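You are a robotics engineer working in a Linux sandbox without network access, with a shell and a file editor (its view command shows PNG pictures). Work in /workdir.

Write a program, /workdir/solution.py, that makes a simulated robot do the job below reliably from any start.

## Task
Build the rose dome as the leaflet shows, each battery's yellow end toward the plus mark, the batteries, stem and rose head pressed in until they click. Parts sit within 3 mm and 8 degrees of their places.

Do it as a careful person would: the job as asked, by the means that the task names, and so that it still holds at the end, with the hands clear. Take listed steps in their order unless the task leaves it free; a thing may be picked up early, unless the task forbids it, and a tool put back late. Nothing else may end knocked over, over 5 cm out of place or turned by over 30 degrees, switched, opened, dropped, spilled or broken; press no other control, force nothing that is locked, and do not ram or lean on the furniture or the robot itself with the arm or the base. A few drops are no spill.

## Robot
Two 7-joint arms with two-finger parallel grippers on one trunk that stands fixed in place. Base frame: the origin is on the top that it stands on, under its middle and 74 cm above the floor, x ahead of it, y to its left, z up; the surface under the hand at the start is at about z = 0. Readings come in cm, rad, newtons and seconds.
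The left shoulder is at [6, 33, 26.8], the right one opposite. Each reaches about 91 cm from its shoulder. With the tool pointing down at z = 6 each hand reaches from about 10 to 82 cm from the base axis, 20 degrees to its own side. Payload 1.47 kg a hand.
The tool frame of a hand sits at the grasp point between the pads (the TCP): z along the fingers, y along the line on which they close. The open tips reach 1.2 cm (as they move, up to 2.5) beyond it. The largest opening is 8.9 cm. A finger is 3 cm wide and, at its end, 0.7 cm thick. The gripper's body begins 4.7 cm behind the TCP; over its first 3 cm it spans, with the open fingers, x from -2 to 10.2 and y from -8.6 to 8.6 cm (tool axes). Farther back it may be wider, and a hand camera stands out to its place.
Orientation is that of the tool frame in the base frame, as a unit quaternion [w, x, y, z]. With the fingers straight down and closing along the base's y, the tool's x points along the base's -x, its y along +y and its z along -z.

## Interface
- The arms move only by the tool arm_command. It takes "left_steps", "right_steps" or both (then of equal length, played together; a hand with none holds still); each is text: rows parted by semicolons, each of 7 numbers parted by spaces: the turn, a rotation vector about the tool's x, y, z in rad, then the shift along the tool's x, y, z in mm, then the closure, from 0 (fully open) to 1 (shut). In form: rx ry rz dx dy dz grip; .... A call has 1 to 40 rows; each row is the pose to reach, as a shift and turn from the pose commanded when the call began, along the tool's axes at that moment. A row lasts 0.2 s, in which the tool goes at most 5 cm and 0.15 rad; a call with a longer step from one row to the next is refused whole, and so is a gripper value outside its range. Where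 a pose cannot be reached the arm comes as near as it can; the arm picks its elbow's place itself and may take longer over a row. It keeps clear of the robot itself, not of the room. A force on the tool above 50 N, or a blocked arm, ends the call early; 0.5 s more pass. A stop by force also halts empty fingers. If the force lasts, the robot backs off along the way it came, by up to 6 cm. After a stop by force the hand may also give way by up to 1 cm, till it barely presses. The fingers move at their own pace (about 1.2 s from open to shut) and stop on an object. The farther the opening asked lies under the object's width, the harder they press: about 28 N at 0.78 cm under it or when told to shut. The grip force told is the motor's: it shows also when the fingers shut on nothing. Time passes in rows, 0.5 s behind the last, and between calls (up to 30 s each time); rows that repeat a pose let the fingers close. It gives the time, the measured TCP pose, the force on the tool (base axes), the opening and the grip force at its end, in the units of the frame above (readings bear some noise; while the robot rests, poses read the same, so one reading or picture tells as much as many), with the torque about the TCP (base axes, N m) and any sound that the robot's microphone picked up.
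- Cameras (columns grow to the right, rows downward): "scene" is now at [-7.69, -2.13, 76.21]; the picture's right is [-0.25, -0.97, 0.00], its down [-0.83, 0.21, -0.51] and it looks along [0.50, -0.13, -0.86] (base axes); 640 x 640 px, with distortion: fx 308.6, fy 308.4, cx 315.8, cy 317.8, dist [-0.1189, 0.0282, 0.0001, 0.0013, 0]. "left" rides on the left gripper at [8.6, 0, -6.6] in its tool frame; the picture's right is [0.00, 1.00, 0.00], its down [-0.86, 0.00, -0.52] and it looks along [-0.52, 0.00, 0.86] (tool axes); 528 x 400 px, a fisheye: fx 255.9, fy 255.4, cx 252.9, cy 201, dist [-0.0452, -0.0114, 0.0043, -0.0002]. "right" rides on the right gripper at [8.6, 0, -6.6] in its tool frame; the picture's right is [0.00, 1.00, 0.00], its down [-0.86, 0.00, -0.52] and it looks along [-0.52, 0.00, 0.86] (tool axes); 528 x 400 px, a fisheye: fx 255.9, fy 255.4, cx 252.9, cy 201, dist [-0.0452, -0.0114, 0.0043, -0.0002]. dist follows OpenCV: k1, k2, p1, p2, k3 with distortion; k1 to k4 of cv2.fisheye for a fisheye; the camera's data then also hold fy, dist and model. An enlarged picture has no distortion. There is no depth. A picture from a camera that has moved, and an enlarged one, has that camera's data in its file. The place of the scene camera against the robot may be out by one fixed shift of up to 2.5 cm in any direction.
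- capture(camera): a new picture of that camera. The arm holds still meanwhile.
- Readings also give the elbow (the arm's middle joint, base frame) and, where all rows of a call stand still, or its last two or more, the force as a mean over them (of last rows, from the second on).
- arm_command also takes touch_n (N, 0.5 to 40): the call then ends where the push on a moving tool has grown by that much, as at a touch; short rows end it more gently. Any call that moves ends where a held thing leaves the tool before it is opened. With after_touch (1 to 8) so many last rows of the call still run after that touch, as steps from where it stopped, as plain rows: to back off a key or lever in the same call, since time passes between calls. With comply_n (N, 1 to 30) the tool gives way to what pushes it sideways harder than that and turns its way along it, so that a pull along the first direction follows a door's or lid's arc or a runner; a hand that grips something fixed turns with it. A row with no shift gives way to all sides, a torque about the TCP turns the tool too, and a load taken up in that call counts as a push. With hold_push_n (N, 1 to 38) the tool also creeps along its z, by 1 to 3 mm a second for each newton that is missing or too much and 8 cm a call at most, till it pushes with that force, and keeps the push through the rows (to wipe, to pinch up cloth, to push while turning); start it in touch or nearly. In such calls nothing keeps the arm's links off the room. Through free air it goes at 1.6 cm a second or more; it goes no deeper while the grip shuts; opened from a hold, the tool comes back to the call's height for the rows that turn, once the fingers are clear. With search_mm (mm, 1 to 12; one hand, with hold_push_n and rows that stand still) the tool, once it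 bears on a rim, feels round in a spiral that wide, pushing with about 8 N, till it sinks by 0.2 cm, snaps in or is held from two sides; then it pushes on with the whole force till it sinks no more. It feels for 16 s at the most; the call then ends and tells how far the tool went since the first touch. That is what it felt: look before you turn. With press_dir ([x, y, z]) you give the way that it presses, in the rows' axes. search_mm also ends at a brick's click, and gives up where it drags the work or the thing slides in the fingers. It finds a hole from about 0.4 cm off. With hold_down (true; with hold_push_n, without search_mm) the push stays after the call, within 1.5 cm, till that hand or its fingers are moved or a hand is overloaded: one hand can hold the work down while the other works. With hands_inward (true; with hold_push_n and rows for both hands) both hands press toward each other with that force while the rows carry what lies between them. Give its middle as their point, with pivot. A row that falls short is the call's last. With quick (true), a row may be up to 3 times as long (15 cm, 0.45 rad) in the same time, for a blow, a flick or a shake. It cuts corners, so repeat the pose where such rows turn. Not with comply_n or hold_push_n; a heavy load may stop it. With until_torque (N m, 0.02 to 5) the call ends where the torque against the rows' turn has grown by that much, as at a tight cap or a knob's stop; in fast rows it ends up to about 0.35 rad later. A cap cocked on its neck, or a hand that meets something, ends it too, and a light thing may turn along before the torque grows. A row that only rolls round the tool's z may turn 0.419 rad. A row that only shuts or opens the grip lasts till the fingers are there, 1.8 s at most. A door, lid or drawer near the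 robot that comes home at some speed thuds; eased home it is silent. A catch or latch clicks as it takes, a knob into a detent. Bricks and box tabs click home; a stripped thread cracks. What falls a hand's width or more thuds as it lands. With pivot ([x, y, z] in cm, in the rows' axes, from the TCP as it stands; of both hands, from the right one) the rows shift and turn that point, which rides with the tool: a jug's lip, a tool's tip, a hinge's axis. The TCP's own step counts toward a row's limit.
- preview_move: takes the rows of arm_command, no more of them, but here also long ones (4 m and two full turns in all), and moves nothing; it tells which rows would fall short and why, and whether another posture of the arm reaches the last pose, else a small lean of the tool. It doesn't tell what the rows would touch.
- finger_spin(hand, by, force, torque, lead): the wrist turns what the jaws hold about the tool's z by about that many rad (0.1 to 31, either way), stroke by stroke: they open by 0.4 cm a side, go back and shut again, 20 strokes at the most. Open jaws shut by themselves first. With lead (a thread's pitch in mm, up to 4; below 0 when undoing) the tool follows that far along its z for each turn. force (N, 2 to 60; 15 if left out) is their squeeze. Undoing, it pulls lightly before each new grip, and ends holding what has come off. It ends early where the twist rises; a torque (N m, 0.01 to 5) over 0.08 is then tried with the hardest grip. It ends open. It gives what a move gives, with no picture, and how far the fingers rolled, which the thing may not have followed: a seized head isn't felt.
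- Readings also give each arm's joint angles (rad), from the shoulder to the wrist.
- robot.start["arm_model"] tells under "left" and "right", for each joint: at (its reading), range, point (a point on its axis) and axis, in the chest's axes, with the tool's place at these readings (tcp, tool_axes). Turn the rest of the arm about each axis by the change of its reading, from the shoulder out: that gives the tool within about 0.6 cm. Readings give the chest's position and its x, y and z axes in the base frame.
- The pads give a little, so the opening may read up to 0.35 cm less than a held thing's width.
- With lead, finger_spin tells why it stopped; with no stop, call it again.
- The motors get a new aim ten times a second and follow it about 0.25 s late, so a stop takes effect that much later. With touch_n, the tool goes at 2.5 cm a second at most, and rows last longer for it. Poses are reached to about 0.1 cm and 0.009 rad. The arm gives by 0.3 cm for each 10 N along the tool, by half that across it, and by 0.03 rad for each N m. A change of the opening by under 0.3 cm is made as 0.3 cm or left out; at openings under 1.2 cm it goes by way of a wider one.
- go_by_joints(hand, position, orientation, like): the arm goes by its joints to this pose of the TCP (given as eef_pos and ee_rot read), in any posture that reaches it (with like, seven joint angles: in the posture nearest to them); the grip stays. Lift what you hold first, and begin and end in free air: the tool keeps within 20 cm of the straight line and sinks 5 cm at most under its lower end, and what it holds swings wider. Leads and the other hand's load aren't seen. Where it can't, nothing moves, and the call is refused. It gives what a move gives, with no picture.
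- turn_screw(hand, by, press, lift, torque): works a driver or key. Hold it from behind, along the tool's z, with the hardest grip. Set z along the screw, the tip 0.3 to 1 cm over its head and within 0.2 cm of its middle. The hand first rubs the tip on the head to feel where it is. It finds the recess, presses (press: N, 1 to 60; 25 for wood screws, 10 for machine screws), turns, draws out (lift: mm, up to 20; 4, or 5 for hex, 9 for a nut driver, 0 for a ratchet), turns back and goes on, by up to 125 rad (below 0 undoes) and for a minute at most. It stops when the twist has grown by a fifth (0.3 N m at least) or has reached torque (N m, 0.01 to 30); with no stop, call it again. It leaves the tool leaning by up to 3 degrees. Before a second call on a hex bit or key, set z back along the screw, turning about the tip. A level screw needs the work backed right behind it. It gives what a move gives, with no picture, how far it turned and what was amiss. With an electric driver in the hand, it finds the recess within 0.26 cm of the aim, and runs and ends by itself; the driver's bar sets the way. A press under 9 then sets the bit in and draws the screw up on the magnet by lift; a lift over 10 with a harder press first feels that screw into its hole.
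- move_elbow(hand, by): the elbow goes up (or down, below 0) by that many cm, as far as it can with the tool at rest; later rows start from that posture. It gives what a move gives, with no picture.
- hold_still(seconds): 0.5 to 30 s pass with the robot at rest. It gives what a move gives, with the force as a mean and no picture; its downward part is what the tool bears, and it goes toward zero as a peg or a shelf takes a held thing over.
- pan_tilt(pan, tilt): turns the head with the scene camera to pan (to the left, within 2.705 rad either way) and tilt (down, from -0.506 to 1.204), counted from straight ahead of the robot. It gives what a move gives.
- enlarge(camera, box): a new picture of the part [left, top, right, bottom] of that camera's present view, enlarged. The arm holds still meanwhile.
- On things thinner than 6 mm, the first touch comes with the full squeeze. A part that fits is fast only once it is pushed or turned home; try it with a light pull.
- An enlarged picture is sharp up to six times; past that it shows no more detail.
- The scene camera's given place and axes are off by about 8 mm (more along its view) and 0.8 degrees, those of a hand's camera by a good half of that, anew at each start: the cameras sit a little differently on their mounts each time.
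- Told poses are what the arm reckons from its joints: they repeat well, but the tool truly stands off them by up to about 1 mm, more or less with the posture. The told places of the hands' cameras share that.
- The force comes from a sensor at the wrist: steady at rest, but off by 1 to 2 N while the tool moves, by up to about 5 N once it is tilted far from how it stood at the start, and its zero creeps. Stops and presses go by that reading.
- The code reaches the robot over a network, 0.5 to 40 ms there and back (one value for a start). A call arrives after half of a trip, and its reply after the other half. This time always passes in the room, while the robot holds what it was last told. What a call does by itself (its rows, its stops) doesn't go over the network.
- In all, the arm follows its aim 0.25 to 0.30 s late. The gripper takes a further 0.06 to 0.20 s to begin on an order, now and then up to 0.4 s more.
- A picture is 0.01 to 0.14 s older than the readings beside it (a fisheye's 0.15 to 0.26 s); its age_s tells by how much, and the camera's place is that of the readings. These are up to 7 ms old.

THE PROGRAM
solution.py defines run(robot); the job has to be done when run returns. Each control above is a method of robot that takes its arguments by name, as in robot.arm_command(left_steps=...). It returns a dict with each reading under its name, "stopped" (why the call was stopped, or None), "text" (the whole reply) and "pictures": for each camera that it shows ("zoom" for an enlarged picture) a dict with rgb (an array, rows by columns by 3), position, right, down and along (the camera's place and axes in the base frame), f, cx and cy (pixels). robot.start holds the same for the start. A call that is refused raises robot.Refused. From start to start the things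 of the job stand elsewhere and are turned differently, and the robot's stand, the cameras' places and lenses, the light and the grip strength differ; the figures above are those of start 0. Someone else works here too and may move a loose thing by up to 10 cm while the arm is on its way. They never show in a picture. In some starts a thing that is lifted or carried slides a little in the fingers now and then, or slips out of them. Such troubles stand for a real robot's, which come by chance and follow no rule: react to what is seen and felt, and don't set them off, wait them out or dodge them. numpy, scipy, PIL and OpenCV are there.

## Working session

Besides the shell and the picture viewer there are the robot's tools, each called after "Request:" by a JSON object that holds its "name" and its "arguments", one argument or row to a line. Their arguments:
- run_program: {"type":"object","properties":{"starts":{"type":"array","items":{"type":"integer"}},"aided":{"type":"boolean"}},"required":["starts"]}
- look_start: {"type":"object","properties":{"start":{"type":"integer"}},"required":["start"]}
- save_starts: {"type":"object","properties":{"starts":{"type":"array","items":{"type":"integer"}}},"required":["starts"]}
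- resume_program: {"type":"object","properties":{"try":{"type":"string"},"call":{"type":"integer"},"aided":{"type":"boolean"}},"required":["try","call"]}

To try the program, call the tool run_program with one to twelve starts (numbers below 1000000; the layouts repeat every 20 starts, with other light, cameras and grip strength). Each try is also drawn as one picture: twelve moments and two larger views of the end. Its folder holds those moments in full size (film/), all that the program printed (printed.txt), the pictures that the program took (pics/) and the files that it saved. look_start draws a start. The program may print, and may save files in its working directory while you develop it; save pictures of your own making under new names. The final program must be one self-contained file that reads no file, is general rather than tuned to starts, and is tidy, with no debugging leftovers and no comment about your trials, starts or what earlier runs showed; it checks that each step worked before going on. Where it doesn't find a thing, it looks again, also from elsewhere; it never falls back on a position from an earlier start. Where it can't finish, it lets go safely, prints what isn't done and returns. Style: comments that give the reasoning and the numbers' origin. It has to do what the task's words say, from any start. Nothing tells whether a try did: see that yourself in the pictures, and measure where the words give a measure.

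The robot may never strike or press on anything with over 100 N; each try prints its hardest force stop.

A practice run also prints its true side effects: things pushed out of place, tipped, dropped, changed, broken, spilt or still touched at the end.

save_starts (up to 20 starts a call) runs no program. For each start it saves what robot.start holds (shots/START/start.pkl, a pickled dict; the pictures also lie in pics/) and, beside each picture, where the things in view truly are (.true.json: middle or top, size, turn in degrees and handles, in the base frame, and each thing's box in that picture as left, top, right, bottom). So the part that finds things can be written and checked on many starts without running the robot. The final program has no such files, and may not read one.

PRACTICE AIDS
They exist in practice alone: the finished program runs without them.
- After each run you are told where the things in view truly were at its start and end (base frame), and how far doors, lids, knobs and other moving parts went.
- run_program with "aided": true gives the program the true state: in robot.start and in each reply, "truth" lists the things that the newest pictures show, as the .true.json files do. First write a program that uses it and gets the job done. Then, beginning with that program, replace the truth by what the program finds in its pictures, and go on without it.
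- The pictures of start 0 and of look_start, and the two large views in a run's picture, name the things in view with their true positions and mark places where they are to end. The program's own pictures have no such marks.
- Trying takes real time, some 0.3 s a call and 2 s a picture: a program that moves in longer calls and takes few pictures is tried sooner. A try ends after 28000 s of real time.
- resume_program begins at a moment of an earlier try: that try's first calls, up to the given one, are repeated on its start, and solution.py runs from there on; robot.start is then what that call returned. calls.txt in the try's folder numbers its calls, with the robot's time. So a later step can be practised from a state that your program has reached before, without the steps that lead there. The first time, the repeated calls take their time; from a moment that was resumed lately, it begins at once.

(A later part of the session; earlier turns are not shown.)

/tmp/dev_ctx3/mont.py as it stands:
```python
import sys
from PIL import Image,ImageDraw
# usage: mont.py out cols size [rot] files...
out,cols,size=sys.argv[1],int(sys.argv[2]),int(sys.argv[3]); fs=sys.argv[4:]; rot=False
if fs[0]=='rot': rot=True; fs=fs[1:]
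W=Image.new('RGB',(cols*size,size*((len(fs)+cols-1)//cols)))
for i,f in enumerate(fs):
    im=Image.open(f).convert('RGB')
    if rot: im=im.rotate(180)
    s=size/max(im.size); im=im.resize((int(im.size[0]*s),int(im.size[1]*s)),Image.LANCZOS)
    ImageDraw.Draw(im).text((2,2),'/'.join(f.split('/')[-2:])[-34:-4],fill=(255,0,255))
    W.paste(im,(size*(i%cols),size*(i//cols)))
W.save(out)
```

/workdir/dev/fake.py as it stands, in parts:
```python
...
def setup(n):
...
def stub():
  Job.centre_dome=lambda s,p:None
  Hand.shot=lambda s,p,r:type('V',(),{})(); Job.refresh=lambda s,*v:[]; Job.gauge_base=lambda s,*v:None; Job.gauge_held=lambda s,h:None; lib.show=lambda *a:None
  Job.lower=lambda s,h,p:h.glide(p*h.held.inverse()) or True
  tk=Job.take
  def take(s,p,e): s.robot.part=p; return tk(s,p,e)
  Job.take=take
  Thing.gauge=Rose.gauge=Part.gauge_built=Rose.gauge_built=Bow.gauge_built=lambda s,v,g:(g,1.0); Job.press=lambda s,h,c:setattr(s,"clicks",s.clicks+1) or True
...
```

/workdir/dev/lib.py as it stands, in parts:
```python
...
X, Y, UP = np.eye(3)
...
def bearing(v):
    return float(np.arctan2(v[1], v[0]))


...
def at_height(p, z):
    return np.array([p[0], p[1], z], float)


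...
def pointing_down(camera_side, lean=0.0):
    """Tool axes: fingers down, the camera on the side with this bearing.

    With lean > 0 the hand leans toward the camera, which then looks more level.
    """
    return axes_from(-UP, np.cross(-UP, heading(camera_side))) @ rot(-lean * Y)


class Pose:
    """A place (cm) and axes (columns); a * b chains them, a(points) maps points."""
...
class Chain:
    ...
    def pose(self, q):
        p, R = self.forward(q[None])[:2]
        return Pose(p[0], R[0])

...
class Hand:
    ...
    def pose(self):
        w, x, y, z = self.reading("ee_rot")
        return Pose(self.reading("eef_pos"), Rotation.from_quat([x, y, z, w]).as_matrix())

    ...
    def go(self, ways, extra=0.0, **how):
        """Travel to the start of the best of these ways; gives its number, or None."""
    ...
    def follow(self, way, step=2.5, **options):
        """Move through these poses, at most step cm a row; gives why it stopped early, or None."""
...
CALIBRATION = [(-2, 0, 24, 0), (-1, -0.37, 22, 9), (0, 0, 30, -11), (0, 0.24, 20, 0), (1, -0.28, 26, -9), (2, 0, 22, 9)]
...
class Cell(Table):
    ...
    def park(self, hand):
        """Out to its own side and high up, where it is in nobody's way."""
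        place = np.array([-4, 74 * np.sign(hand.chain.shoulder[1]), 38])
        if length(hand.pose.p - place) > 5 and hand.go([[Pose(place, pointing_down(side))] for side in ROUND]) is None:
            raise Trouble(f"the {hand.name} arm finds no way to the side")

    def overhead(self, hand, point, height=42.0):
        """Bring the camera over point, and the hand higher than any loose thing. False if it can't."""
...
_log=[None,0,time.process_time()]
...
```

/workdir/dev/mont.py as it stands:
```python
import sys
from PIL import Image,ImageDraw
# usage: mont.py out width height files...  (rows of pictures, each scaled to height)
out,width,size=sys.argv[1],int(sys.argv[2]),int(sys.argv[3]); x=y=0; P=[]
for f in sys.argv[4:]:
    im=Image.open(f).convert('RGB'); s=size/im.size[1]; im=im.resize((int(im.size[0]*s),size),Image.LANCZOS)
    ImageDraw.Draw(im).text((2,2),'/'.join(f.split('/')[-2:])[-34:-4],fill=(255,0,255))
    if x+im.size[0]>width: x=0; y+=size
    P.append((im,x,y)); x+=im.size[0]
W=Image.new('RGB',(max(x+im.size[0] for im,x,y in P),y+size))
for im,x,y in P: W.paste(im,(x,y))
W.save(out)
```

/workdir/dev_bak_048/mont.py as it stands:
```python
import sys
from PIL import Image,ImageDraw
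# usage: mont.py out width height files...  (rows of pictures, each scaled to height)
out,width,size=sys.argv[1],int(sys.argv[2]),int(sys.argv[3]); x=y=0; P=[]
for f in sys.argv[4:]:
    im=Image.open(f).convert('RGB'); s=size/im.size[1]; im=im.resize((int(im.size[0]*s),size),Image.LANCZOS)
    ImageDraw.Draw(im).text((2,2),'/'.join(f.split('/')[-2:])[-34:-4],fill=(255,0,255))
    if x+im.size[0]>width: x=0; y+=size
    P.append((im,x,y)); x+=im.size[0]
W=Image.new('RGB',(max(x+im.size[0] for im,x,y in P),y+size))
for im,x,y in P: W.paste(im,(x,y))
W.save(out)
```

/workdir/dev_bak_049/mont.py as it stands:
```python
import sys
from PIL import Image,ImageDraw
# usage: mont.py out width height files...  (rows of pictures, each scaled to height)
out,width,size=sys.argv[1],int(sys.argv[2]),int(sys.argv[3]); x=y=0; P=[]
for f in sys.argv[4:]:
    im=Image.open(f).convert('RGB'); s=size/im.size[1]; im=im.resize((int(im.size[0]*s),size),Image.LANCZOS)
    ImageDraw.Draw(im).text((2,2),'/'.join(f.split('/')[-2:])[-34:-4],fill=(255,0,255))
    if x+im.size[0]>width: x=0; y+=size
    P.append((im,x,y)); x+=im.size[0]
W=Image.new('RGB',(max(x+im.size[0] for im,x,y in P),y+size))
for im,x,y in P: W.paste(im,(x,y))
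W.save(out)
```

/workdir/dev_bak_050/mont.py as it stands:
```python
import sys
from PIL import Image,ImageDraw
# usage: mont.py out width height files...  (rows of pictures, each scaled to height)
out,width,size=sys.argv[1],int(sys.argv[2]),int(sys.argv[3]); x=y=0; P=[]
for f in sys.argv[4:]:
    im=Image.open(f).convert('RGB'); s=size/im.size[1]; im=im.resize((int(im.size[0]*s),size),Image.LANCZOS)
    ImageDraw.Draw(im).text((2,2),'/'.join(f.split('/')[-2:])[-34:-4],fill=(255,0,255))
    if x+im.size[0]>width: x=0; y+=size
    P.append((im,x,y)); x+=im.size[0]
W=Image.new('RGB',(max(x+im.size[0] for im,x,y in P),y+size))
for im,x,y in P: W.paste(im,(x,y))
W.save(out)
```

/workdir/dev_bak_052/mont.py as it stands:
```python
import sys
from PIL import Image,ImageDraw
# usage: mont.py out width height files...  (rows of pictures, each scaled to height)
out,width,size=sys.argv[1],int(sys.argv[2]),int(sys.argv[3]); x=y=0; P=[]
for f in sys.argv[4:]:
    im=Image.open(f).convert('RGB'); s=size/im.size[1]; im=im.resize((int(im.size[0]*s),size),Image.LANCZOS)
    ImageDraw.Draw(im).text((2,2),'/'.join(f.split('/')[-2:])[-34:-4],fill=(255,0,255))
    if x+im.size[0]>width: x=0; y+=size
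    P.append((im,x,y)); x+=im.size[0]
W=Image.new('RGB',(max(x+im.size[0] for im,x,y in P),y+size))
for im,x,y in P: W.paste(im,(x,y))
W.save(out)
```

```bash
cd /workdir; grep -E "^  leaves" runs/052_*/log.txt | cut -c1-200 | awk -F: '{print $1": "$2}' | sed 's/runs.052_start//; s/.log.txt//' | awk '{printf "%s | ", $0; if (NR%3==0) print ""}' | head -60; grep -n "class Leaves" -A48 dev/e_things.py
```

```text
150:   leaves leaf pair 0 0.74 0.74 | 150:   leaves leaf pair 1 0.78 0.78 | 150:   leaves leaf pair 1 0.68 0.68 | 
150:   leaves leaf trio 0 0.62 0.62 | 150:   leaves leaf pair 1 0.63 0.63 | 150:   leaves leaf trio 1 0.66 0.66 | 
150:   leaves leaf pair 2 0.65 0.65 | 150:   leaves leaf trio 0 0.69 0.69 | 150:   leaves sepal star -2 0.78 0.78 | 
150:   leaves leaf pair 0 0.57 0.57 | 150:   leaves leaf trio 1 0.63 0.63 | 150:   leaves sepal star -3 0.65 0.65 | 
151:   leaves leaf pair 1 0.84 0.84 | 151:   leaves leaf pair 1 0.65 0.65 | 151:   leaves leaf pair 1 0.52 0.52 | 
151:   leaves leaf trio -1 0.77 0.77 | 151:   leaves leaf pair 1 0.70 0.70 | 151:   leaves leaf trio -0 0.69 0.69 | 
151:   leaves leaf pair 0 0.65 0.65 | 151:   leaves leaf trio 1 0.55 0.55 | 151:   leaves sepal star 0 0.81 0.81 | 
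151:   leaves leaf pair -0 0.49 0.49 | 151:   leaves leaf trio -0 0.65 0.65 | 151:   leaves sepal star -4 0.65 0.65 | 
152:   leaves leaf pair 0 0.70 0.70 | 152:   leaves leaf pair 1 0.64 0.64 | 152:   leaves leaf pair 1 0.61 0.61 | 
152:   leaves leaf trio -0 0.67 0.67 | 152:   leaves leaf pair 1 0.55 0.55 | 152:   leaves leaf trio 0 0.65 0.65 | 
152:   leaves leaf pair -0 0.44 0.44 | 152:   leaves leaf trio 0 0.55 0.55 | 152:   leaves sepal star -1 0.52 0.52 | 
152:   leaves leaf pair 1 0.66 0.66 | 152:   leaves leaf trio 0 0.72 0.72 | 152:   leaves sepal star 1 0.72 0.72 | 
155:   leaves leaf pair 1 0.69 0.69 | 155:   leaves leaf pair -0 0.58 0.58 | 155:   leaves leaf pair 1 0.45 0.45 | 
155:   leaves leaf trio -0 0.72 0.72 | 155:   leaves leaf pair 1 0.57 0.57 | 155:   leaves leaf trio -1 0.66 0.66 | 
155:   leaves leaf pair 1 0.64 0.64 | 155:   leaves leaf trio -3 0.49 0.49 | 155:   leaves sepal star -1 0.54 0.54 | 
155:   leaves leaf pair 0 0.76 0.76 | 155:   leaves leaf trio 1 0.51 0.51 | 155:   leaves sepal star -2 0.90 0.90 | 
156:   leaves leaf pair 18 0.84 0.16 | 156:   leaves leaf pair -1 0.66 0.66 | 156:   leaves leaf pair -3 0.51 0.51 | 
156:   leaves leaf pair -3 0.36 0.36 | 156:   leaves leaf trio 0 0.68 0.68 | 156:   leaves leaf pair -3 0.40 0.40 | 
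156:   leaves leaf trio -0 0.74 0.74 | 156:   leaves leaf pair -1 0.41 0.41 | 156:   leaves leaf trio 0 0.64 0.64 | 
156:   leaves sepal star -2 0.67 0.67 | 156:   leaves leaf pair -1 0.81 0.81 | 156:   leaves leaf trio -2 0.64 0.64 | 
156:   leaves sepal star -2 0.81 0.81 | 157:   leaves leaf pair -0 0.70 0.70 | 157:   leaves leaf pair -0 0.85 0.85 | 
157:   leaves leaf pair -1 0.76 0.76 | 157:   leaves leaf trio -1 0.66 0.66 | 157:   leaves leaf pair -0 0.56 0.56 | 
157:   leaves leaf trio -3 0.66 0.66 | 157:   leaves leaf pair -1 0.54 0.54 | 157:   leaves leaf trio -0 0.59 0.59 | 
157:   leaves sepal star -2 0.71 0.71 | 157:   leaves leaf pair -1 0.76 0.76 | 157:   leaves leaf trio -1 0.65 0.65 | 
157:   leaves sepal star -0 0.66 0.66 | 159:   leaves leaf pair 0 0.68 0.68 | 159:   leaves leaf pair 0 0.88 0.88 | 
159:   leaves leaf pair -1 0.88 0.88 | 159:   leaves leaf trio -3 0.86 0.86 | 159:   leaves leaf pair -0 0.53 0.53 | 
159:   leaves leaf trio -4 0.72 0.72 | 159:   leaves leaf pair -2 0.37 0.37 | 159:   leaves leaf trio -4 0.61 0.61 | 
159:   leaves sepal star -2 0.65 0.65 | 159:   leaves leaf pair -0 0.71 0.71 | 159:   leaves leaf trio -4 0.67 0.67 | 
159:   leaves sepal star -2 0.74 0.74 | 160:   leaves leaf pair 0 0.82 0.82 | 160:   leaves leaf pair 1 0.62 0.62 | 
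160:   leaves leaf pair 0 0.54 0.54 | 160:   leaves leaf trio -1 0.66 0.66 | 160:   leaves leaf pair -1 0.59 0.59 | 
160:   leaves leaf trio -1 0.66 0.66 | 160:   leaves leaf pair -1 0.62 0.62 | 160:   leaves leaf trio 1 0.49 0.49 | 
160:   leaves sepal star 1 0.69 0.69 | 160:   leaves leaf pair 2 0.65 0.65 | 160:   leaves leaf trio 0 0.66 0.66 | 
160:   leaves sepal star 0 0.80 0.80 | 161:   leaves leaf pair -1 0.59 0.59 | 161:   leaves leaf pair -1 0.72 0.72 | 
161:   leaves leaf pair -1 0.54 0.54 | 161:   leaves leaf trio 1 0.67 0.67 | 161:   leaves leaf pair 1 0.47 0.47 | 
161:   leaves leaf trio -2 0.68 0.68 | 161:   leaves leaf pair -1 0.39 0.39 | 161:   leaves leaf trio -2 0.59 0.59 | 
161:   leaves sepal star -0 0.65 0.65 | 161:   leaves leaf pair -1 0.50 0.50 | 161:   leaves leaf trio 1 0.51 0.51 | 
161:   leaves sepal star 0 0.60 0.60 | 162:   leaves leaf pair -17 0.61 0.19 | 162:   leaves leaf pair 0 0.71 0.71 | 
162:   leaves leaf pair 1 0.74 0.74 | 162:   leaves leaf pair -1 0.45 0.45 | 162:   leaves leaf trio 1 0.62 0.62 | 
162:   leaves leaf pair 0 0.58 0.58 | 162:   leaves leaf trio 0 0.62 0.62 | 162:   leaves leaf pair 0 0.59 0.59 | 
162:   leaves leaf trio -3 0.44 0.44 | 162:   leaves sepal star -0 0.73 0.73 | 162:   leaves leaf pair -1 0.48 0.48 | 
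162:   leaves leaf trio 1 0.56 0.56 | 162:   leaves sepal star -0 0.60 0.60 | 164:   leaves leaf pair 7 0.73 0.14 | 
164:   leaves leaf pair -0 0.83 0.83 | 164:   leaves leaf pair -0 0.78 0.78 | 164:   leaves leaf pair 0 0.55 0.55 | 
164:   leaves leaf trio 0 0.63 0.63 | 164:   leaves leaf pair 0 0.59 0.59 | 164:   leaves leaf trio -1 0.52 0.52 | 
164:   leaves leaf pair -0 0.56 0.56 | 164:   leaves leaf trio -0 0.72 0.72 | 164:   leaves sepal star 0 0.72 0.72 | 
164:   leaves leaf pair -0 0.60 0.60 | 164:   leaves leaf trio -1 0.67 0.67 | 164:   leaves sepal star -0 0.57 0.57 | 
424:class Leaves(Part):
425-    """So many leaves round a hub that slides down the stem; on_side: its tilt on the hub's foot and two leaves."""
426-
427-    green = True
428-
429-    def __init__(self, name, edges, count, height, leaf, sure, pitch, on_side, blot=()):
430-        outline = partial(leaves_outline, edges, height)
431-        solid = [pole([0.6, height - 0.6], 0.65)] + [beads(r, z, size, count) for r, z, size in leaf]
432-        super().__init__(name, outline, solid, count, 0.7, sure, np.vstack([outline(ABOVE)[:-48], *blot]), pitch)
433-        gaps = (np.arange(count) + 0.5) * TURN / count   # between its leaves
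434-        self.edges = edges
435-        self.rests = [(0, 0), (180, 0), (on_side, np.degrees(gaps[0]) - 90)]
436-        self.overturned = from_below(gaps + np.pi, 0.75, 1.3), (1.0, 1.7), 2.7
437-
438-    def twisted(self, views):
439-        """Its pose if it is clearly seen turned on the stem by over 6 degrees; the task allows 8.
440-
441-        The hub looks the same at any turn, so only the leaves are fitted. Clutter alone scores up to 0.4.
442-        """
443-        half = np.pi / self.turns
444-        fits = [fit(views, lambda eye: colourless(self.edges), self.pose * Pose(R=rot(turn * UP)),
445-                    [0.05, 0.05, 0.08, FIXED, FIXED, 0.05], 0.2) for turn in np.arange(-half, half, 0.09)]
446-        straight = [score for pose, score in fits if abs(wrap(pose.yaw - self.pose.yaw, 2 * half)) < np.radians(6)]
447-        pose, score = max(fits, key=lambda found: found[1])
448-        log("  leaves", self.name, "%.0f %.2f %.2f" % (np.degrees(wrap(pose.yaw - self.pose.yaw, 2 * half)), score, max(straight, default=0)))   #D
449-        return pose if score > max(straight + [0.35]) + 0.1 else None
450-
451-
452-def make_parts():
453-    """The parts in the leaflet's order."""
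454-    solid = [beads(3.9, 1.3, 1.35, 16), beads(2.0, 1.4, 1.3, 6), pole([2.8], 1.25)]
455-    cover = Part("moss cover", cover_outline, solid, 0, 5.0, 0.65,
456-                 by_hue(np.vstack([rim(1.5, 5.2, GREEN), rim(4, 1.2, -YELLOW, n=12)])), 0.4)
457-    cover.fitting(grips(ROUND, LEANS, 2.95, 3.6, 2.3), (1.9, 2.7), 3.8, DECK, 1.75, rests=[(0, 0)])
458-
459-    ring = Part("light ring", ring_outline, [beads(1.7, 0.55, 0.58, 12)], 8, 2.0, 0.73, ring_outline(ABOVE)[:56], 0.2)
460-    ring.fitting(grips(ROUND, LEANS, 0.2, 0.7, 4.3), (3.8, 4.9), 5.8, 5.2, 1.2,
461-                 seen=0.5, tint=3 * BRIGHT, rests=[(0, 0), (180, 0), (90, 0)])
462-    ring.overturned = from_below(ROUND, 1.0, 4.3), *ring.usual[1:]
463-
464-    shaft = np.vstack([rim(z, STEM_R, GREEN, n=8) for z in (3, 4, 5, 6, 7, 7.5)] + [rim(2, HUB_R, GREEN, n=16)])
465-    stem = Part("stem", stem_outline, [pole(np.arange(0.3, 7.5, 0.59), 0.33), pole([1.8], 0.68)], 0, 0.7, 0.5, shaft, 0.2)
466-    # It stands in a socket of the peg board. The tips take it just over its collar, and push on that.
467-    stem.fitting(grips(ROUND, LEANS[:3], 2.1, 3.6, 0.6, ahead=0.7), (0.3, 0.9), 2.4, 4.8, 1.6,
468-                 click=True, green=True, raised=1.2, held_outline=stem_foot_outline, rests=[(94, 0), (0, 0)])
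469-    # Lying, it is pinched with the fingers' lower corner 0.1 cm over the table, and the other one clear of its collar.
470-    stem.sideways = [(grip, cost + height - 5) for height, past in ((5.0, 0.3), (6.5, 0.26), (7.6, 0.2))
471-                     for grip, cost in from_beside([0], (1.05, 1.2, 1.55, -1.2, -1.35, -1.5), height, past, 0.6)], stem.widths, 1.7
472-
```

```bash
cd /workdir; cat runs/052_start154/calls.txt | cut -c1-150 | sed -n 20,60p; ls -d runs/*start*14 runs/*start*34 runs/*start*54 runs/*start*74 runs/*start*94 2>/dev/null
```

```text
20 32.3 s enlarge
21 35.1 s go_by_joints
22 36.1 s hold_still
23 36.1 s enlarge
24 38.0 s go_by_joints
25 39.0 s hold_still
26 39.0 s enlarge
27 41.5 s go_by_joints
28 42.5 s hold_still
29 42.5 s enlarge
30 53.4 s go_by_joints
31 54.4 s hold_still
32 54.4 s enlarge
33 56.7 s go_by_joints
34 57.7 s hold_still
35 57.8 s enlarge
36 61.4 s go_by_joints
37 62.4 s hold_still
38 62.5 s enlarge
39 64.0 s go_by_joints
40 65.0 s hold_still
41 65.0 s enlarge
42 68.9 s go_by_joints
43 69.9 s hold_still
44 69.9 s enlarge
45 72.5 s go_by_joints
46 74.6 s go_by_joints
47 75.6 s hold_still
48 75.6 s enlarge
49 78.8 s go_by_joints
50 79.8 s hold_still
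51 79.8 s enlarge
52 83.5 s go_by_joints
53 84.5 s hold_still
54 84.5 s enlarge
55 86.1 s go_by_joints
56 87.1 s hold_still
57 87.1 s enlarge
58 90.9 s go_by_joints
59 91.9 s hold_still
60 92.0 s enlarge
runs/011_start14
runs/027_start34
runs/047_start134
runs/052_start154
```

```bash
cd /workdir; cat dev/b_arm.py
```

```text
# ---------------------------------------------------------------- the room

def cylinder(middle, radius, top, foot=-5.0):
    """Distance from points to an upright cylinder."""
    def distance(points):
        out = np.hypot(points[..., 0] - middle[0], points[..., 1] - middle[1]) - radius
        over = np.maximum(points[..., 2] - top, foot - points[..., 2])
        return np.where((out > 0) & (over > 0), np.hypot(out, over), np.maximum(out, over))
    return distance


def block(pose, half):
    """Distance from points to a box with these half sizes about pose."""
    back = pose.inverse()

    def distance(points):
        out = np.abs(back(points)) - half
        return length(np.maximum(out, 0)) + np.minimum(out.max(-1), 0)
    return distance


def balls(spheres):
    """Distance from points to a set of spheres (rows of x, y, z, radius)."""
    low, high = (spheres[:, :3] - spheres[:, 3:]).min(0), (spheres[:, :3] + spheres[:, 3:]).max(0)

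    def distance(points):
        far = np.maximum(low - points, points - high).max(-1)   # enough for points well away
        near = points[far < 12]
        square = (near ** 2).sum(1)[:, None] + (spheres[:, :3] ** 2).sum(1) - 2 * near @ spheres[:, :3].T
        far[far < 12] = (np.sqrt(np.maximum(square, 0)) - spheres[:, 3]).min(1)
        return far
    return distance


# ---------------------------------------------------------------- the arms

FULL_GAP = 8.88      # opening at closure 0; it falls linearly to 0 at closure 1
FINGER_HALF = 1.4    # half a fingertip's width; 2 cm higher up it is 1.5


def tip_reach(gap):
    """How far the tips stand beyond the TCP: they swing on 5.5 cm links, 1.2 open, 2.5 at most."""
    return np.sqrt(5.5 ** 2 - (gap / 2 - 0.9) ** 2) - 3.0


def finger_spheres(gap):
    """Spheres (tool frame) that fill both fingers: 0.7 cm thick at the end, 1.3 cm higher up."""
    tip = tip_reach(gap)
    one = [(x, gap / 2 + 0.35, tip - 0.35, 0.35) for x in (-1.2, -0.4, 0.4, 1.2)]
    one += [(x, gap / 2 + 0.65, tip - back, 0.7) for x in (-0.9, 0.9) for back in (1.6, 2.6, 3.6)]
    one = np.array(one)
    return np.vstack([one, one * [1, -1, 1, 1]])


def body_spheres(gap):
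    """Spheres (tool frame) round the knuckles, the gripper's body and the camera on its strut."""
    tip = tip_reach(gap)
    side = np.array([(0, gap / 2 + 1.6, tip - 5.0, 1.7), (0, 0.33 * gap + 4.5, tip - 7.7, 1.7),
                     (0, 3.0, -7.0, 2.8), (0, 2.0, -11.5, 3.9)])
    middle = [(0, 0, -7.0, 2.8), (0, 0, -16.5, 5.0), (9.3, 0, -7.7, 2.5), (6.0, 0, -10.5, 1.5),
              (-4.3, 0, -10.2, 2.8)]
    return np.vstack([side, side * [1, -1, 1, 1], middle])


class Chain:
    """One arm's kinematics, for many postures at once, from the robot's own arm model."""

    def __init__(self, model, chest):
        self.at = np.array(model["at"])
        self.low, self.high = np.array(model["range"]).T
        self.low[3] = 0.45   # with the elbow any straighter, the robot counts the arm as stretched
        self.points = chest(model["point"])
        self.axes = unit(np.array(model["axis"]) @ chest.R.T)
        self.tool = chest * Pose(model["tcp"], Rotation.from_matrix(
            np.array(model["tool_axes"]).T).as_matrix())
        self.cross = np.array([np.cross(np.eye(3), a) for a in self.axes])
        self.shoulder = self.points[0]

    def forward(self, q):
        """TCP places, tool axes, and each joint's point and axis, for postures q (n, 7)."""
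        n = len(q)
        R, t = np.tile(np.eye(3), (n, 1, 1)), np.zeros((n, 3))
        points, axes = np.empty((n, 7, 3)), np.empty((n, 7, 3))
        sin, cos = np.sin(q - self.at), np.cos(q - self.at)
        for j, K in enumerate(self.cross):
            points[:, j], axes[:, j] = R @ self.points[j] + t, R @ self.axes[j]
            R = R @ (np.eye(3) + sin[:, j, None, None] * K + (1 - cos[:, j, None, None]) * (K @ K))
            t = points[:, j] - R @ self.points[j]
        return R @ self.tool.p + t, R @ self.tool.R, points, axes

    def pose(self, q):
        p, R = self.forward(q[None])[:2]
        return Pose(p[0], R[0])

    def solve(self, p, R, q, rounds=25):
        """Damped least squares from postures q to poses (p, R); gives postures and which arrived."""
        q = q.copy()
        for i in range(rounds + 1):
            tcp, tool, points, axes = self.forward(q)
            # 20 cm per rad weighs turns like shifts at about a hand's length.
            error = np.hstack([(p - tcp) / 20, rotvec(R @ tool.transpose(0, 2, 1))])
            if i == rounds:
                return q, length(error) < 0.01
            J = np.concatenate([np.cross(axes, tcp[:, None] - points) / 20, axes], 2)
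            gain = np.linalg.solve(J.transpose(0, 2, 1) @ J + 0.003 * np.eye(6), error[..., None])
            step = (J @ gain)[..., 0]
            step *= np.minimum(1, 0.5 / (np.abs(step).max(1, keepdims=True) + 1e-9))
            q = np.clip(q + step, self.low + 0.12, self.high - 0.12)

    def seeds(self, p):
        """Elbow-up postures that face p, with a spread of elbow swings and wrist turns."""
        face = np.sign(self.axes[0, 2]) * bearing(p - self.shoulder)
        return np.array([[face - 0.6 * swing, 0.0, swing, 1.3, wrist, 1.2, roll]
                         for swing, wrist in ((0, 0), (0.9, 0), (-0.9, 0), (0, 1.5), (0, -1.5))
                         for roll in (-1.6, 1.6)])

    def link_spheres(self, points, axes):
        """Spheres (n, k, 4) round the upper arm (the first four), the forearm and the wrist."""
        shoulder, bend, elbow, wrist, flange = (points[:, j] for j in (1, 2, 3, 4, 6))
        along = axes[:, 4] * np.sign(((wrist - elbow) * axes[:, 4]).sum(1, keepdims=True))
        rows = [(shoulder + (bend - shoulder) * s, 7.0) for s in (0.25, 0.5, 0.75)] + [(elbow, 8.0)]
        rows += [(wrist - along * back, 6.0) for back in (30, 22, 15, 8, 0)]
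        rows += [((wrist + flange) / 2, 6.0), (flange, 4.5)]
        return np.stack([np.column_stack([c, np.full(len(c), r)]) for c, r in rows], 1)


def placed(p, R, spheres):
    """Spheres given in a frame, for n poses (p, R) of that frame: (n, k, 4)."""
    centres = spheres[:, :3] @ R.transpose(0, 2, 1) + p[:, None]
    return np.concatenate([centres, np.broadcast_to(spheres[:, 3:], (*centres.shape[:2], 1))], 2)


def room_left(spheres, obstacles):
    """The least free room (n,) between each set of spheres (n, k, 4) and the obstacles."""
    least = np.full(len(spheres), 50.0)
    for distance in obstacles:
        least = np.minimum(least, (distance(spheres[..., :3]) - spheres[..., 3]).min(1))
    return least


class Hand:
    """One arm with its gripper and camera: plans moves clear of the room and carries them out."""

    def __init__(self, cell, name):
        self.cell, self.robot, self.name = cell, cell.robot, name
        start = cell.robot.start
        chest = Pose(start["chest position"], np.array(start["chest axes"]).T)
        self.chain = Chain(start["arm_model"][name], chest)
        self.aim = self.pose          # the commanded pose, from which rows count
        self.closure = 0.0
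        self.part = None              # what it holds,
        self.held = None              # and that part's pose in the tool frame
        self.mount = Pose()           # the camera's true pose in its told frame
        self.lens = View(start["pictures"][name])
        self.camera = self.pose.inverse() * self.lens.told   # as told, in the tool frame

    def reading(self, what):
        return self.cell.last[f"{self.name}_{what}"]

    @property
    def pose(self):
        w, x, y, z = self.reading("ee_rot")
        return Pose(self.reading("eef_pos"), Rotation.from_quat([x, y, z, w]).as_matrix())

    @property
    def q(self):
        return np.array(self.reading("joint angles"))

    @property
    def gap(self):
        return self.reading("finger_gap")

    @property
    def force(self):
        return np.array(self.reading("wrist_force"))

    @property
    def downward(self):
        """Straight down, in the axes of the rows."""
        return [round(float(v), 3) for v in -self.aim.R[2]]

    def grips(self, part):
        """Whether the fingers press on something of this part's width."""
        return part.widths[0] < self.gap < part.widths[1] and self.reading("finger_force") > 0.7

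    @property
    def other(self):
        return next(hand for hand in self.cell.hands if hand is not self)

    @property
    def load(self):
        """Spheres round what is held, in the tool frame."""
        return self.part.spheres(self.held) if self.part else np.zeros((0, 4))

    # ---- planning

    def spheres(self):
        """Spheres round the arm from the shoulder out, with the margin that the robot keeps between arms."""
        p, R, points, axes = self.chain.forward(self.q[None])
        tool = np.vstack([body_spheres(self.gap), finger_spheres(self.gap)[::3], self.load])
        arm = np.vstack([[*self.chain.shoulder, 7.5], self.chain.link_spheres(points, axes)[0]])
        return np.vstack([arm + [0, 0, 0, 6.0], placed(p, R, tool)[0] + [0, 0, 0, 1.0]])

    def room(self, q, gap, ignore=(), other=True, fingers=True):
        """Free room in cm round the arm, and what it holds, in each of the postures q."""
        p, R, points, axes = self.chain.forward(q)
        links = self.chain.link_spheres(points, axes)
        tool = placed(p, R, np.vstack([body_spheres(gap)] + [finger_spheres(gap), self.load] * fingers))
        around = self.cell.obstacles(ignore) + [self.other.column(), balls(self.other.spheres()[:None if other else 1])]
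        far = np.concatenate([links[:, 5:], tool], 1)
        to_upper_arm = length(far[:, 2:, None, :3] - links[:, None, :3, :3]) - far[:, 2:, None, 3] - 6.5
        return np.minimum.reduce([room_left(links[:, :5], around), to_upper_arm.min((1, 2)),
                                  room_left(far, around + [self.column()])])

    def column(self):
        """The arm's own foot and shoulder: 6.5 cm in radius, 7 cm higher than the joint."""
        return cylinder(self.chain.shoulder, 6.5, self.chain.shoulder[2] + 7)

    def postures(self, ways, gap, touched=None, other=True, need=0.8):
        """For each way (a list of poses gone through in straight lines): cost and first posture.

        The cost is infinite where no posture follows the way with the needed room to spare.
        It prefers room, joints far from their ends, a plain elbow and a short trip.
        touched: the way ends with the fingers at these things, which then don't count.
        """
        chain = self.chain
        seeds = [np.vstack([chain.seeds(way[0].p), self.q]) for way in ways]
        q, owner = np.vstack(seeds), np.repeat(np.arange(len(ways)), len(seeds[0]))
        room, edge, first = np.full(len(q), 50.0), np.full(len(q), 9.0), q
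        for k in range(len(ways[0])):
            p, R = np.array([way[k].p for way in ways]), np.array([way[k].R for way in ways])
            before = q
            q, ok = chain.solve(p[owner], R[owner], q, 10 if k else 25)
            if k:
                ok &= np.abs(q - before).max(1) < 1.0
            else:
                first = q
            q, first, owner, room, edge = q[ok], first[ok], owner[ok], room[ok], edge[ok]
            if not len(q):
                break
            at_work = touched is not None and k == len(ways[0]) - 1
            # Steps in between count too: a thing as thin as the stem fits between two poses.
            for share in (1,) if at_work or not k else (1 / 3, 2 / 3, 1):
                room = np.minimum(room, self.room(before[ok] + share * (q - before[ok]), gap,
                                                  touched if at_work else (), other, not at_work))
            edge = np.minimum(edge, np.minimum(q - chain.low, chain.high - q).min(1))
        cost = (0.6 * np.maximum(0, 4 - room) + 5 * np.maximum(0, 0.45 - edge)
                + 0.5 * np.abs(first[:, 2]) + 0.3 * np.abs(first[:, 4])
                + 1.5 * np.maximum(0, 0.5 - np.abs(first[:, 5]))
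                + 0.15 * length((first - self.q) * [1, 1, 1, 1, 1, 1, 0.6]))
        cost[room < need] = np.inf
        costs, best = np.full(len(ways), np.inf), np.zeros((len(ways), 7))
        for i in np.argsort(-cost):
            costs[owner[i]], best[owner[i]] = cost[i], first[i]
        return costs, best

    def route(self, goal):
        """Postures to pass on the way to the posture goal, joined by straight joint moves."""
        start, chain = self.q, self.chain
        ends = self.room(np.array([start, goal]), self.gap)
        # A heavy part hangs from its knob: tilted, it would turn in the fingers.
        plumb = self.held.axis if self.part and self.part.heavy else None

        def free(a, b):
            q = np.linspace(a, b, int(np.abs(b - a).max() / 0.04) + 2)
            p, R = chain.forward(q)[:2]
            # 2.5 cm of room on the way; near an end that has less, as much as it has.
            need = np.minimum.reduce([np.full(len(q), 2.5)] + [
                room - 0.3 + 4 * np.abs(q - end).max(1) for room, end in zip(ends, (start, goal))])
            level = plumb is None or (R[:, 2] @ plumb).min() > np.cos(0.2)
            return level and bool((self.room(q, self.gap) >= need).all())

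        if free(start, goal):
            return [goal]
        # Stations: each end raised, and postures in between raised and drawn in at random.
        random = np.random.default_rng(0)
        lifts = np.array([6.0, 14.0, 24.0])
        share = np.concatenate([np.zeros(3), np.ones(3), random.uniform(0, 1, 70)])
        q = start + share[:, None] * (goal - start)
        q[6:] += random.normal(0, 0.35, (70, 7)) * [1, 0.3, 0.5, 0.3, 0.3, 0.3, 1]
        p, R = chain.forward(q)[:2]
        p[:, 2] += np.concatenate([lifts, lifts, random.uniform(0, 28, 70)])
        if plumb is not None:
            R = np.array([between(r @ plumb, UP) @ r for r in R])
        q, ok = chain.solve(p, R, q)
        q = q[ok & (self.room(q, self.gap) > 2.5)]
        nodes = np.vstack([start, goal, q])
        span = length((nodes[:, None] - nodes) * [1.5, 1.5, 1, 1, 0.6, 0.6, 0.4]) + 0.3
        checked = set()
        for _ in range(400):   # shortest path first; an edge is only checked when it is used
            reach, before = dijkstra(span, indices=1, return_predecessors=True)
            if not np.isfinite(reach[0]):
                break
            path = [0]
            while path[-1] != 1:
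                path.append(before[path[-1]])
            for a, b in zip(path, path[1:]):
                if (a, b) not in checked and not free(nodes[a], nodes[b]):
                    span[a, b] = span[b, a] = np.inf
                    break
                checked.add((a, b))
            else:
                return list(nodes[path[1:]])
        return None

    # ---- moving

    def travel(self, pose, posture):
        """Go by joints through free air to pose, in this posture. False if no way is found."""
        route = self.route(posture)
        if route is None:
            return False
        legs = []
        for a, b in zip([self.q] + route, route):
            # Legs that stay near their chord leave the robot no reason to pick its own detour.
            for n in range(1, 9):
                p = self.chain.forward(np.linspace(a, b, 2 * n + 1))[0]
                if (length(p[1::2] - (p[:-1:2] + p[2::2]) / 2).max() < 8
                        and (np.minimum(p[:-1:2, 2], p[2::2, 2]) - p[1::2, 2]).max() < 2.5):
                    break
            legs += list(np.linspace(a, b, n + 1)[1:])
        for q in legs:
            if not self.leg(pose if q is legs[-1] else self.chain.pose(q), q):
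                return False
        return True

    def leg(self, pose, posture):
        x, y, z, w = Rotation.from_matrix(pose.R).as_quat()
        try:
            self.cell.note(self.robot.go_by_joints(
                hand=self.name, position=[float(v) for v in pose.p],
                orientation=[float(v) for v in (w, x, y, z)], like=[float(v) for v in posture]))
        except self.robot.Refused:
            log("refused", self.name, self.pose.p, pose.p, self.q, posture)   #D
            # The tool can still be led along the same way in rows, unless the wrist has to flip.
            if np.abs(posture - self.q)[[2, 4]].max() > 1.5:
                return False
            way = [self.chain.pose(q) for q in np.linspace(self.q, posture, 13)[1:-1]]
            return self.follow(way + [pose], step=4.0) is None
        stopped = self.cell.last["stopped"]
        arrived = not stopped and length(self.pose.p - pose.p) < 0.6
        if not arrived: log("TRAVEL STOPPED", self.name, stopped, self.pose.p, pose.p)   #D
        self.aim = pose if arrived else self.pose
        if stopped:
            self.cell.bumped(self, stopped)
        return arrived

    def go(self, ways, extra=0.0, **how):
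        """Travel to the start of the best of these ways; gives its number, or None."""
        costs, postures = self.postures(ways, self.gap, **how)
        costs = costs + extra
        for i in np.argsort(costs)[:4]:
            if np.isfinite(costs[i]) and self.travel(ways[i][0], postures[i]):
                return i
        return None

    def send(self, poses, **options):
        """One call with these poses as its rows; gives why it stopped early, or None."""
        steps = [self.aim.inverse() * pose for pose in poses]
        rows = [" ".join(f"{v:.4f}" for v in (*rotvec(s.R), *(10 * s.p), self.closure)) for s in steps]
        self.cell.note(self.robot.arm_command(**{f"{self.name}_steps": ";".join(rows)}, **options))
        stopped = self.cell.last["stopped"]
        if stopped and "as much as was asked" not in stopped: log("STOP", self.pose.p, poses[-1].p, self.q, self.room(self.q[None], self.gap), stopped)   #D
        # After a stop or a push, the robot counts from where the tool is.
        self.aim = self.pose if stopped or "hold_push_n" in options else poses[-1]
        return stopped

    def follow(self, way, step=2.5, **options):
        """Move through these poses, at most step cm a row; gives why it stopped early, or None."""
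        poses = []
        for a, b in zip([self.aim] + way, way):
            turn = length(rotvec(a.R.T @ b.R))
            n = int(np.ceil(max(length(b.p - a.p) / step, turn / 0.12, 1)))
            poses += [a.toward(b, i / n) for i in range(1, n + 1)]
        for i in range(0, len(poses), 40):
            stopped = self.send(poses[i:i + 40], **options)
            if stopped:
                return stopped
            if length(self.pose.p - self.aim.p) > 0.6:
                log("SHORT", self.pose.p, self.aim.p, self.q, self.room(self.q[None], self.gap), self.force, [l for l in self.cell.last["text"].split("\n") if not l.startswith(("left_","right_","chest","head"))])   #D
                self.aim = self.pose   # the robot has given up the pose that it could not reach
                return "the pose is out of reach"
        return None

    def glide(self, *way, **options):
        """Move through free air, where nothing should stop the hand."""
        stopped = self.follow(list(way), **options)
        if stopped:
            if self.cell.last["stopped"]:
                self.cell.bumped(self, stopped)
            raise Trouble(f"the {self.name} hand does not get through: {stopped}")

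    def rise(self, height):
        """Straight up, feeling for what may be in the way."""
        if self.aim.p[2] < height - 1:
            self.follow([Pose(at_height(self.aim.p, height), self.aim.R)], touch_n=10)

    def align(self, point, target):
        """Bring a point of the tool frame right over target: left to itself, the arm lands up to 1 mm aside."""
        for _ in range(3):
            miss = (target - self.pose(point)) * [1, 1, 0]
            log("  miss", miss)   #D
            if length(miss) < 0.035:
                break
            self.glide(self.aim.shifted(miss))

    def set_gap(self, gap):
        self.closure = float(np.clip(1 - gap / FULL_GAP, 0, 1))
        self.send([self.aim])

    # ---- looking

    def screen(self):
        """What hides things from the camera: the fingers at their opening, and the load."""
        return self.gap, np.zeros((0, 4)) if self.part and self.part.clear else self.load

    def shot(self, points, margin):
        """An enlarged picture of these points and what lies within margin cm of them."""
        # A picture is up to 0.26 s older than its readings, so the arm has to have come to rest.
        self.cell.note(self.robot.hold_still(seconds=0.5))
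        tool, points = self.pose, np.atleast_2d(points)
        camera = tool * self.camera * self.mount
        pixels = self.lens.pixels(points, camera)
        rims = self.lens.focal[0] * np.arctan(margin / length(points - camera.p))[:, None]
        low, high = (pixels - rims).min(0), (pixels + rims).max(0)
        # Six times is the most that an enlargement gains.
        half = np.clip((high - low).max() / 2, self.lens.size[0] / 12, self.lens.size[1] / 2)
        middle = np.clip((low + high) / 2, half, self.lens.size - half)
        box = [int(v) for v in (*(middle - half), *(middle + half))]
        picture = self.robot.enlarge(camera=self.name, box=box)["pictures"]["zoom"]
        return View(picture, self.mount, tool, *self.screen())

    def vantage(self, tool, points):
        """The pose tool, moved to or from its camera's side till the most of the points show."""
        view = copy(self.lens)
        view.gap, view.load = self.screen()

        def merit(pose):
            view.tool, view.camera = pose, pose * self.camera
            return view.shows(points).mean() - 0.012 * length(pose.p - tool.p)
        side = heading(bearing(tool.R[:, 0]))
        return max((tool.shifted(by * side) for by in np.arange(-12, 12.1, 2)), key=merit)
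```

```bash
cd /workdir; ls runs/052_start154/pics | head -50 | tr '\n' ' '; grep -E "^(mount|tips)" runs/047_start134/log.txt | cut -c1-250; python3 dev/mont.py /tmp/m.png 1500 300 $(ls runs/052_start154/pics/*.png | sed -n 8,19p)
```

```text
000_left.json 000_left.png 000_right.json 000_right.png 000_scene.json 000_scene.png 009_zoom.json 009_zoom.png 013_zoom.json 013_zoom.png 016_zoom.json 016_zoom.png 025_zoom.json 025_zoom.png 029_zoom.json 029_zoom.png 032_zoom.json 032_zoom.png 036_zoom.json 036_zoom.png 040_zoom.json 040_zoom.png 043_zoom.json 043_zoom.png 047_zoom.json 047_zoom.png 050_zoom.json 050_zoom.png 054_zoom.json 054_zoom.png 059_zoom.json 059_zoom.png 063_zoom.json 063_zoom.png 066_zoom.json 066_zoom.png 070_zoom.json 070_zoom.png 074_zoom.json 074_zoom.png 078_zoom.json 078_zoom.png 082_zoom.json 082_zoom.png 085_zoom.json 085_zoom.png 089_zoom.json 089_zoom.png 093_zoom.json 093_zoom.png tips right 1.0 free [-0.036, -0.038, 0.033] [-0.51  0.02  0.52]
mount right [-0.57  0.09  0.5 ] [ 0.    0.   -0.01] [15.18  9.73  0.  ] 16.6 [0.01 0.01 0.02 0.02]
tips left 1.0 free [0.002, 0.013, 0.006] [ 0.02 -0.11 -0.78]
mount left [ 0.03 -0.12 -0.8 ] [0. 0. 0.] [15.12  9.77 -0.  ] 16.6 [0.01 0.01 0.   0.01 0.01]
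```

View /tmp/m.png

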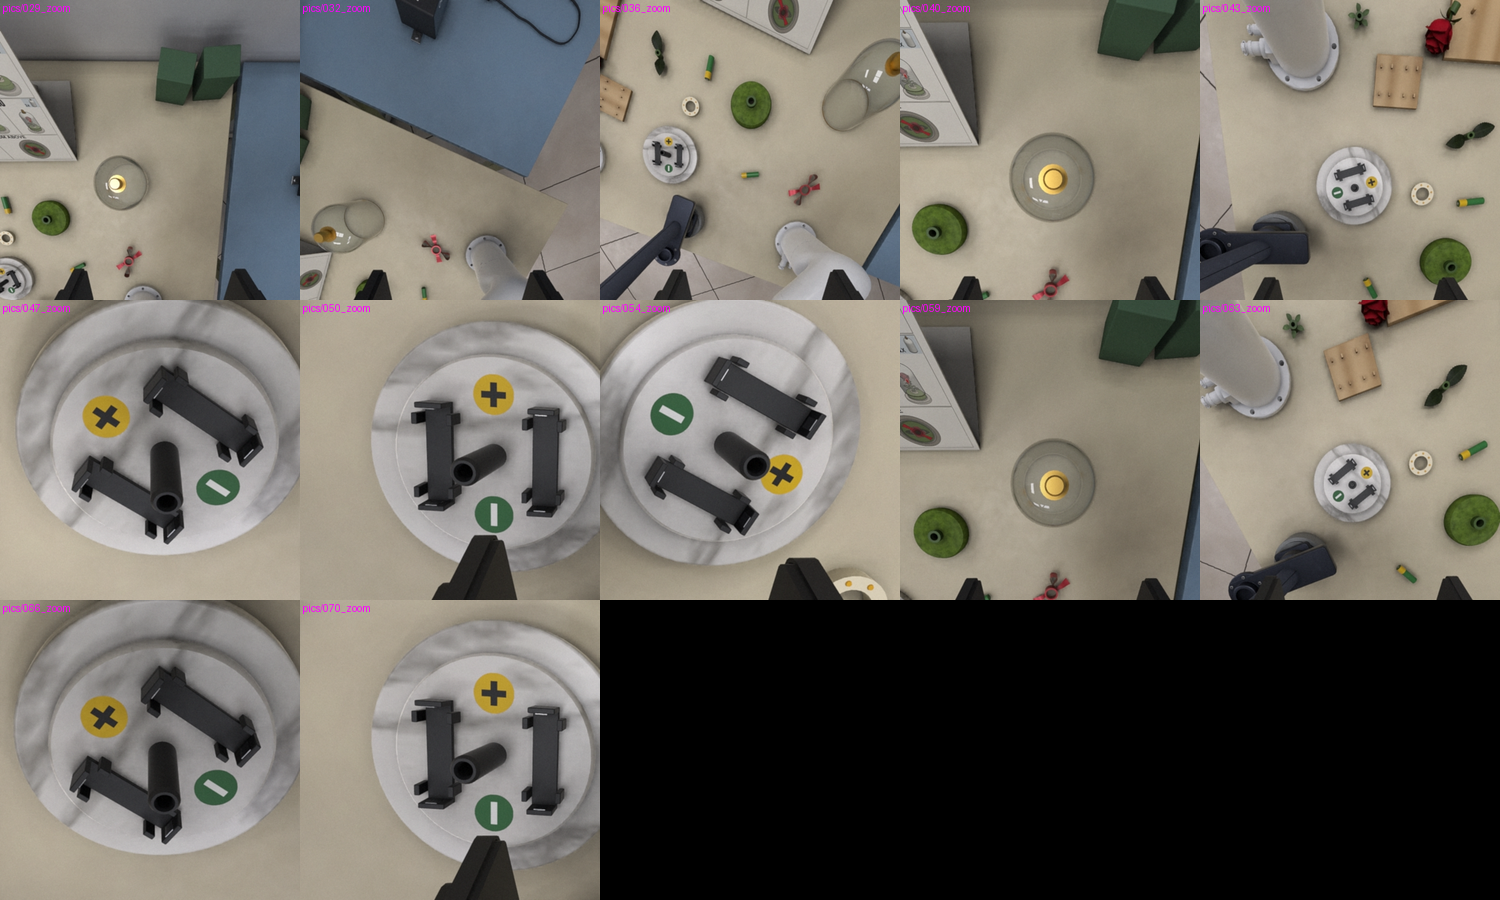

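```bash
cd /workdir; cat > /tmp/t3.py <<'E'
import sys; sys.path.insert(0,'/workdir/dev')
from fake import *
stub(); lib._log[0]=open('/tmp/l.txt','w')
def count(j,hand,changes,costs):
    middle=j.base.pose(3*UP); outward=bearing(middle-hand.chain.shoulder); j.park(hand.other); out=[]
    j.overhead(hand,middle)
    for side,lean,away,aside in CALIBRATION:
        ways=[]
        for turn,back,sign in changes:
            R=pointing_down(outward+side+turn,lean)
            ways.append([Pose(middle+R@(sign*aside*Y-hand.camera((away+back)*UP)),R)])
        i=hand.go(ways,costs,need=3.0)
        out.append('-' if i is None else '%g/%g/%d'%changes[i] if i else '.')
    j.overhead(hand,middle)
    return out
for n in map(int,sys.argv[1:]):
    r,j=setup(n)
    for h in j.hands: h.follow([Pose(at_height(h.aim.p,38),h.aim.R)])
    j.blind=False
    for hand in j.hands[::-1]:
        old=[(t,b,1) for t in (0,.3,-.3,.6,-.6) for b in (0,6)]
        new=list(product((0,.3,-.3,.6,-.6,1,-1),(0,6,12),(1,-1)))
        t=time.time()
        print(n,hand.name,*count(j,hand,old,[3*abs(t)+.3*b for t,b,s in old]),'||',*count(j,hand,new,[3*abs(t)+.3*b+1.5*(1-s) for t,b,s in new]),'%.0fs'%(time.time()-t),flush=True)
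E
(python3 /tmp/t3.py 14 0 1 2 3 4 5 6 7 8 > /tmp/a.txt &  python3 /tmp/t3.py 9 10 11 12 13 15 16 17 18 19 > /tmp/b.txt; wait); cat /tmp/a.txt /tmp/b.txt
```

```text
14 right . . - - . - || . . 0/0/-1 -1/0/1 . 0/0/-1 1s
14 left . - . . 0/6/1 . || . 0/0/-1 . . 0/6/1 . 1s
0 right . . . . . . || . . . . . . 1s
0 left . . . . . . || . . . . . . 1s
1 right . -0.3/0/1 . . . . || . -0.3/0/1 . . . . 1s
1 left . . . 0.3/0/1 . . || . . . 0.3/0/1 . . 1s
2 right . -0.3/0/1 . . . . || . -0.3/0/1 . . . . 1s
2 left . . . . . . || . . . . . . 1s
3 right . . . . . . || . . . . . . 1s
3 left . . . . . . || . . . . . . 1s
4 right . - . . 0/6/1 . || . 0/0/-1 . . 0/6/1 . 1s
4 left -0.3/0/1 . . . . . || -0.3/0/1 . . . . . 1s
5 right . . . . . . || . . . . . . 1s
5 left . . . . . . || . . . . . . 1s
6 right . -0.6/0/1 . . . . || . -0.6/0/1 . . . . 1s
6 left . . . . . . || . . . . . . 1s
7 right . . . . . . || . . . . . . 1s
7 left . . . . . . || . . . . . . 1s
8 right . . . . . . || . . . . . . 1s
8 left . . . . . . || . . . . . . 1s
9 right . -0.6/0/1 . . . . || . -0.6/0/1 . . . . 1s
9 left . . . . . . || . . . . . . 1s
10 right . . . . . . || . . . . . . 1s
10 left . . . . . . || . . . . . . 1s
11 right . . . . . . || . . . . . . 1s
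11 left . . . . . . || . . . . . . 1s
12 right . -0.6/0/1 . . 0/6/1 . || . -0.6/0/1 . . 0/6/1 . 1s
12 left . . . . . -0.3/0/1 || . . . . . -0.3/0/1 1s
13 right . . . . . . || . . . . . . 1s
13 left . . . . . . || . . . . . . 1s
15 right . . . . . . || . . . . . . 1s
15 left . . . . . . || . . . . . . 1s
16 right . . . . . . || . . . . . . 1s
16 left . . . . . . || . . . . . . 1s
17 right . . . . . . || . . . . . . 1s
17 left . . . 0.3/0/1 . . || . . . 0.3/0/1 . . 1s
18 right . . - . . - || . . -1/0/1 . . 0/0/-1 1s
18 left . -0.6/0/1 . . . . || . -0.6/0/1 . . . . 1s
19 right . . . . . . || . . . . . . 1s
19 left . . . . . . || . . . . . . 1s
```

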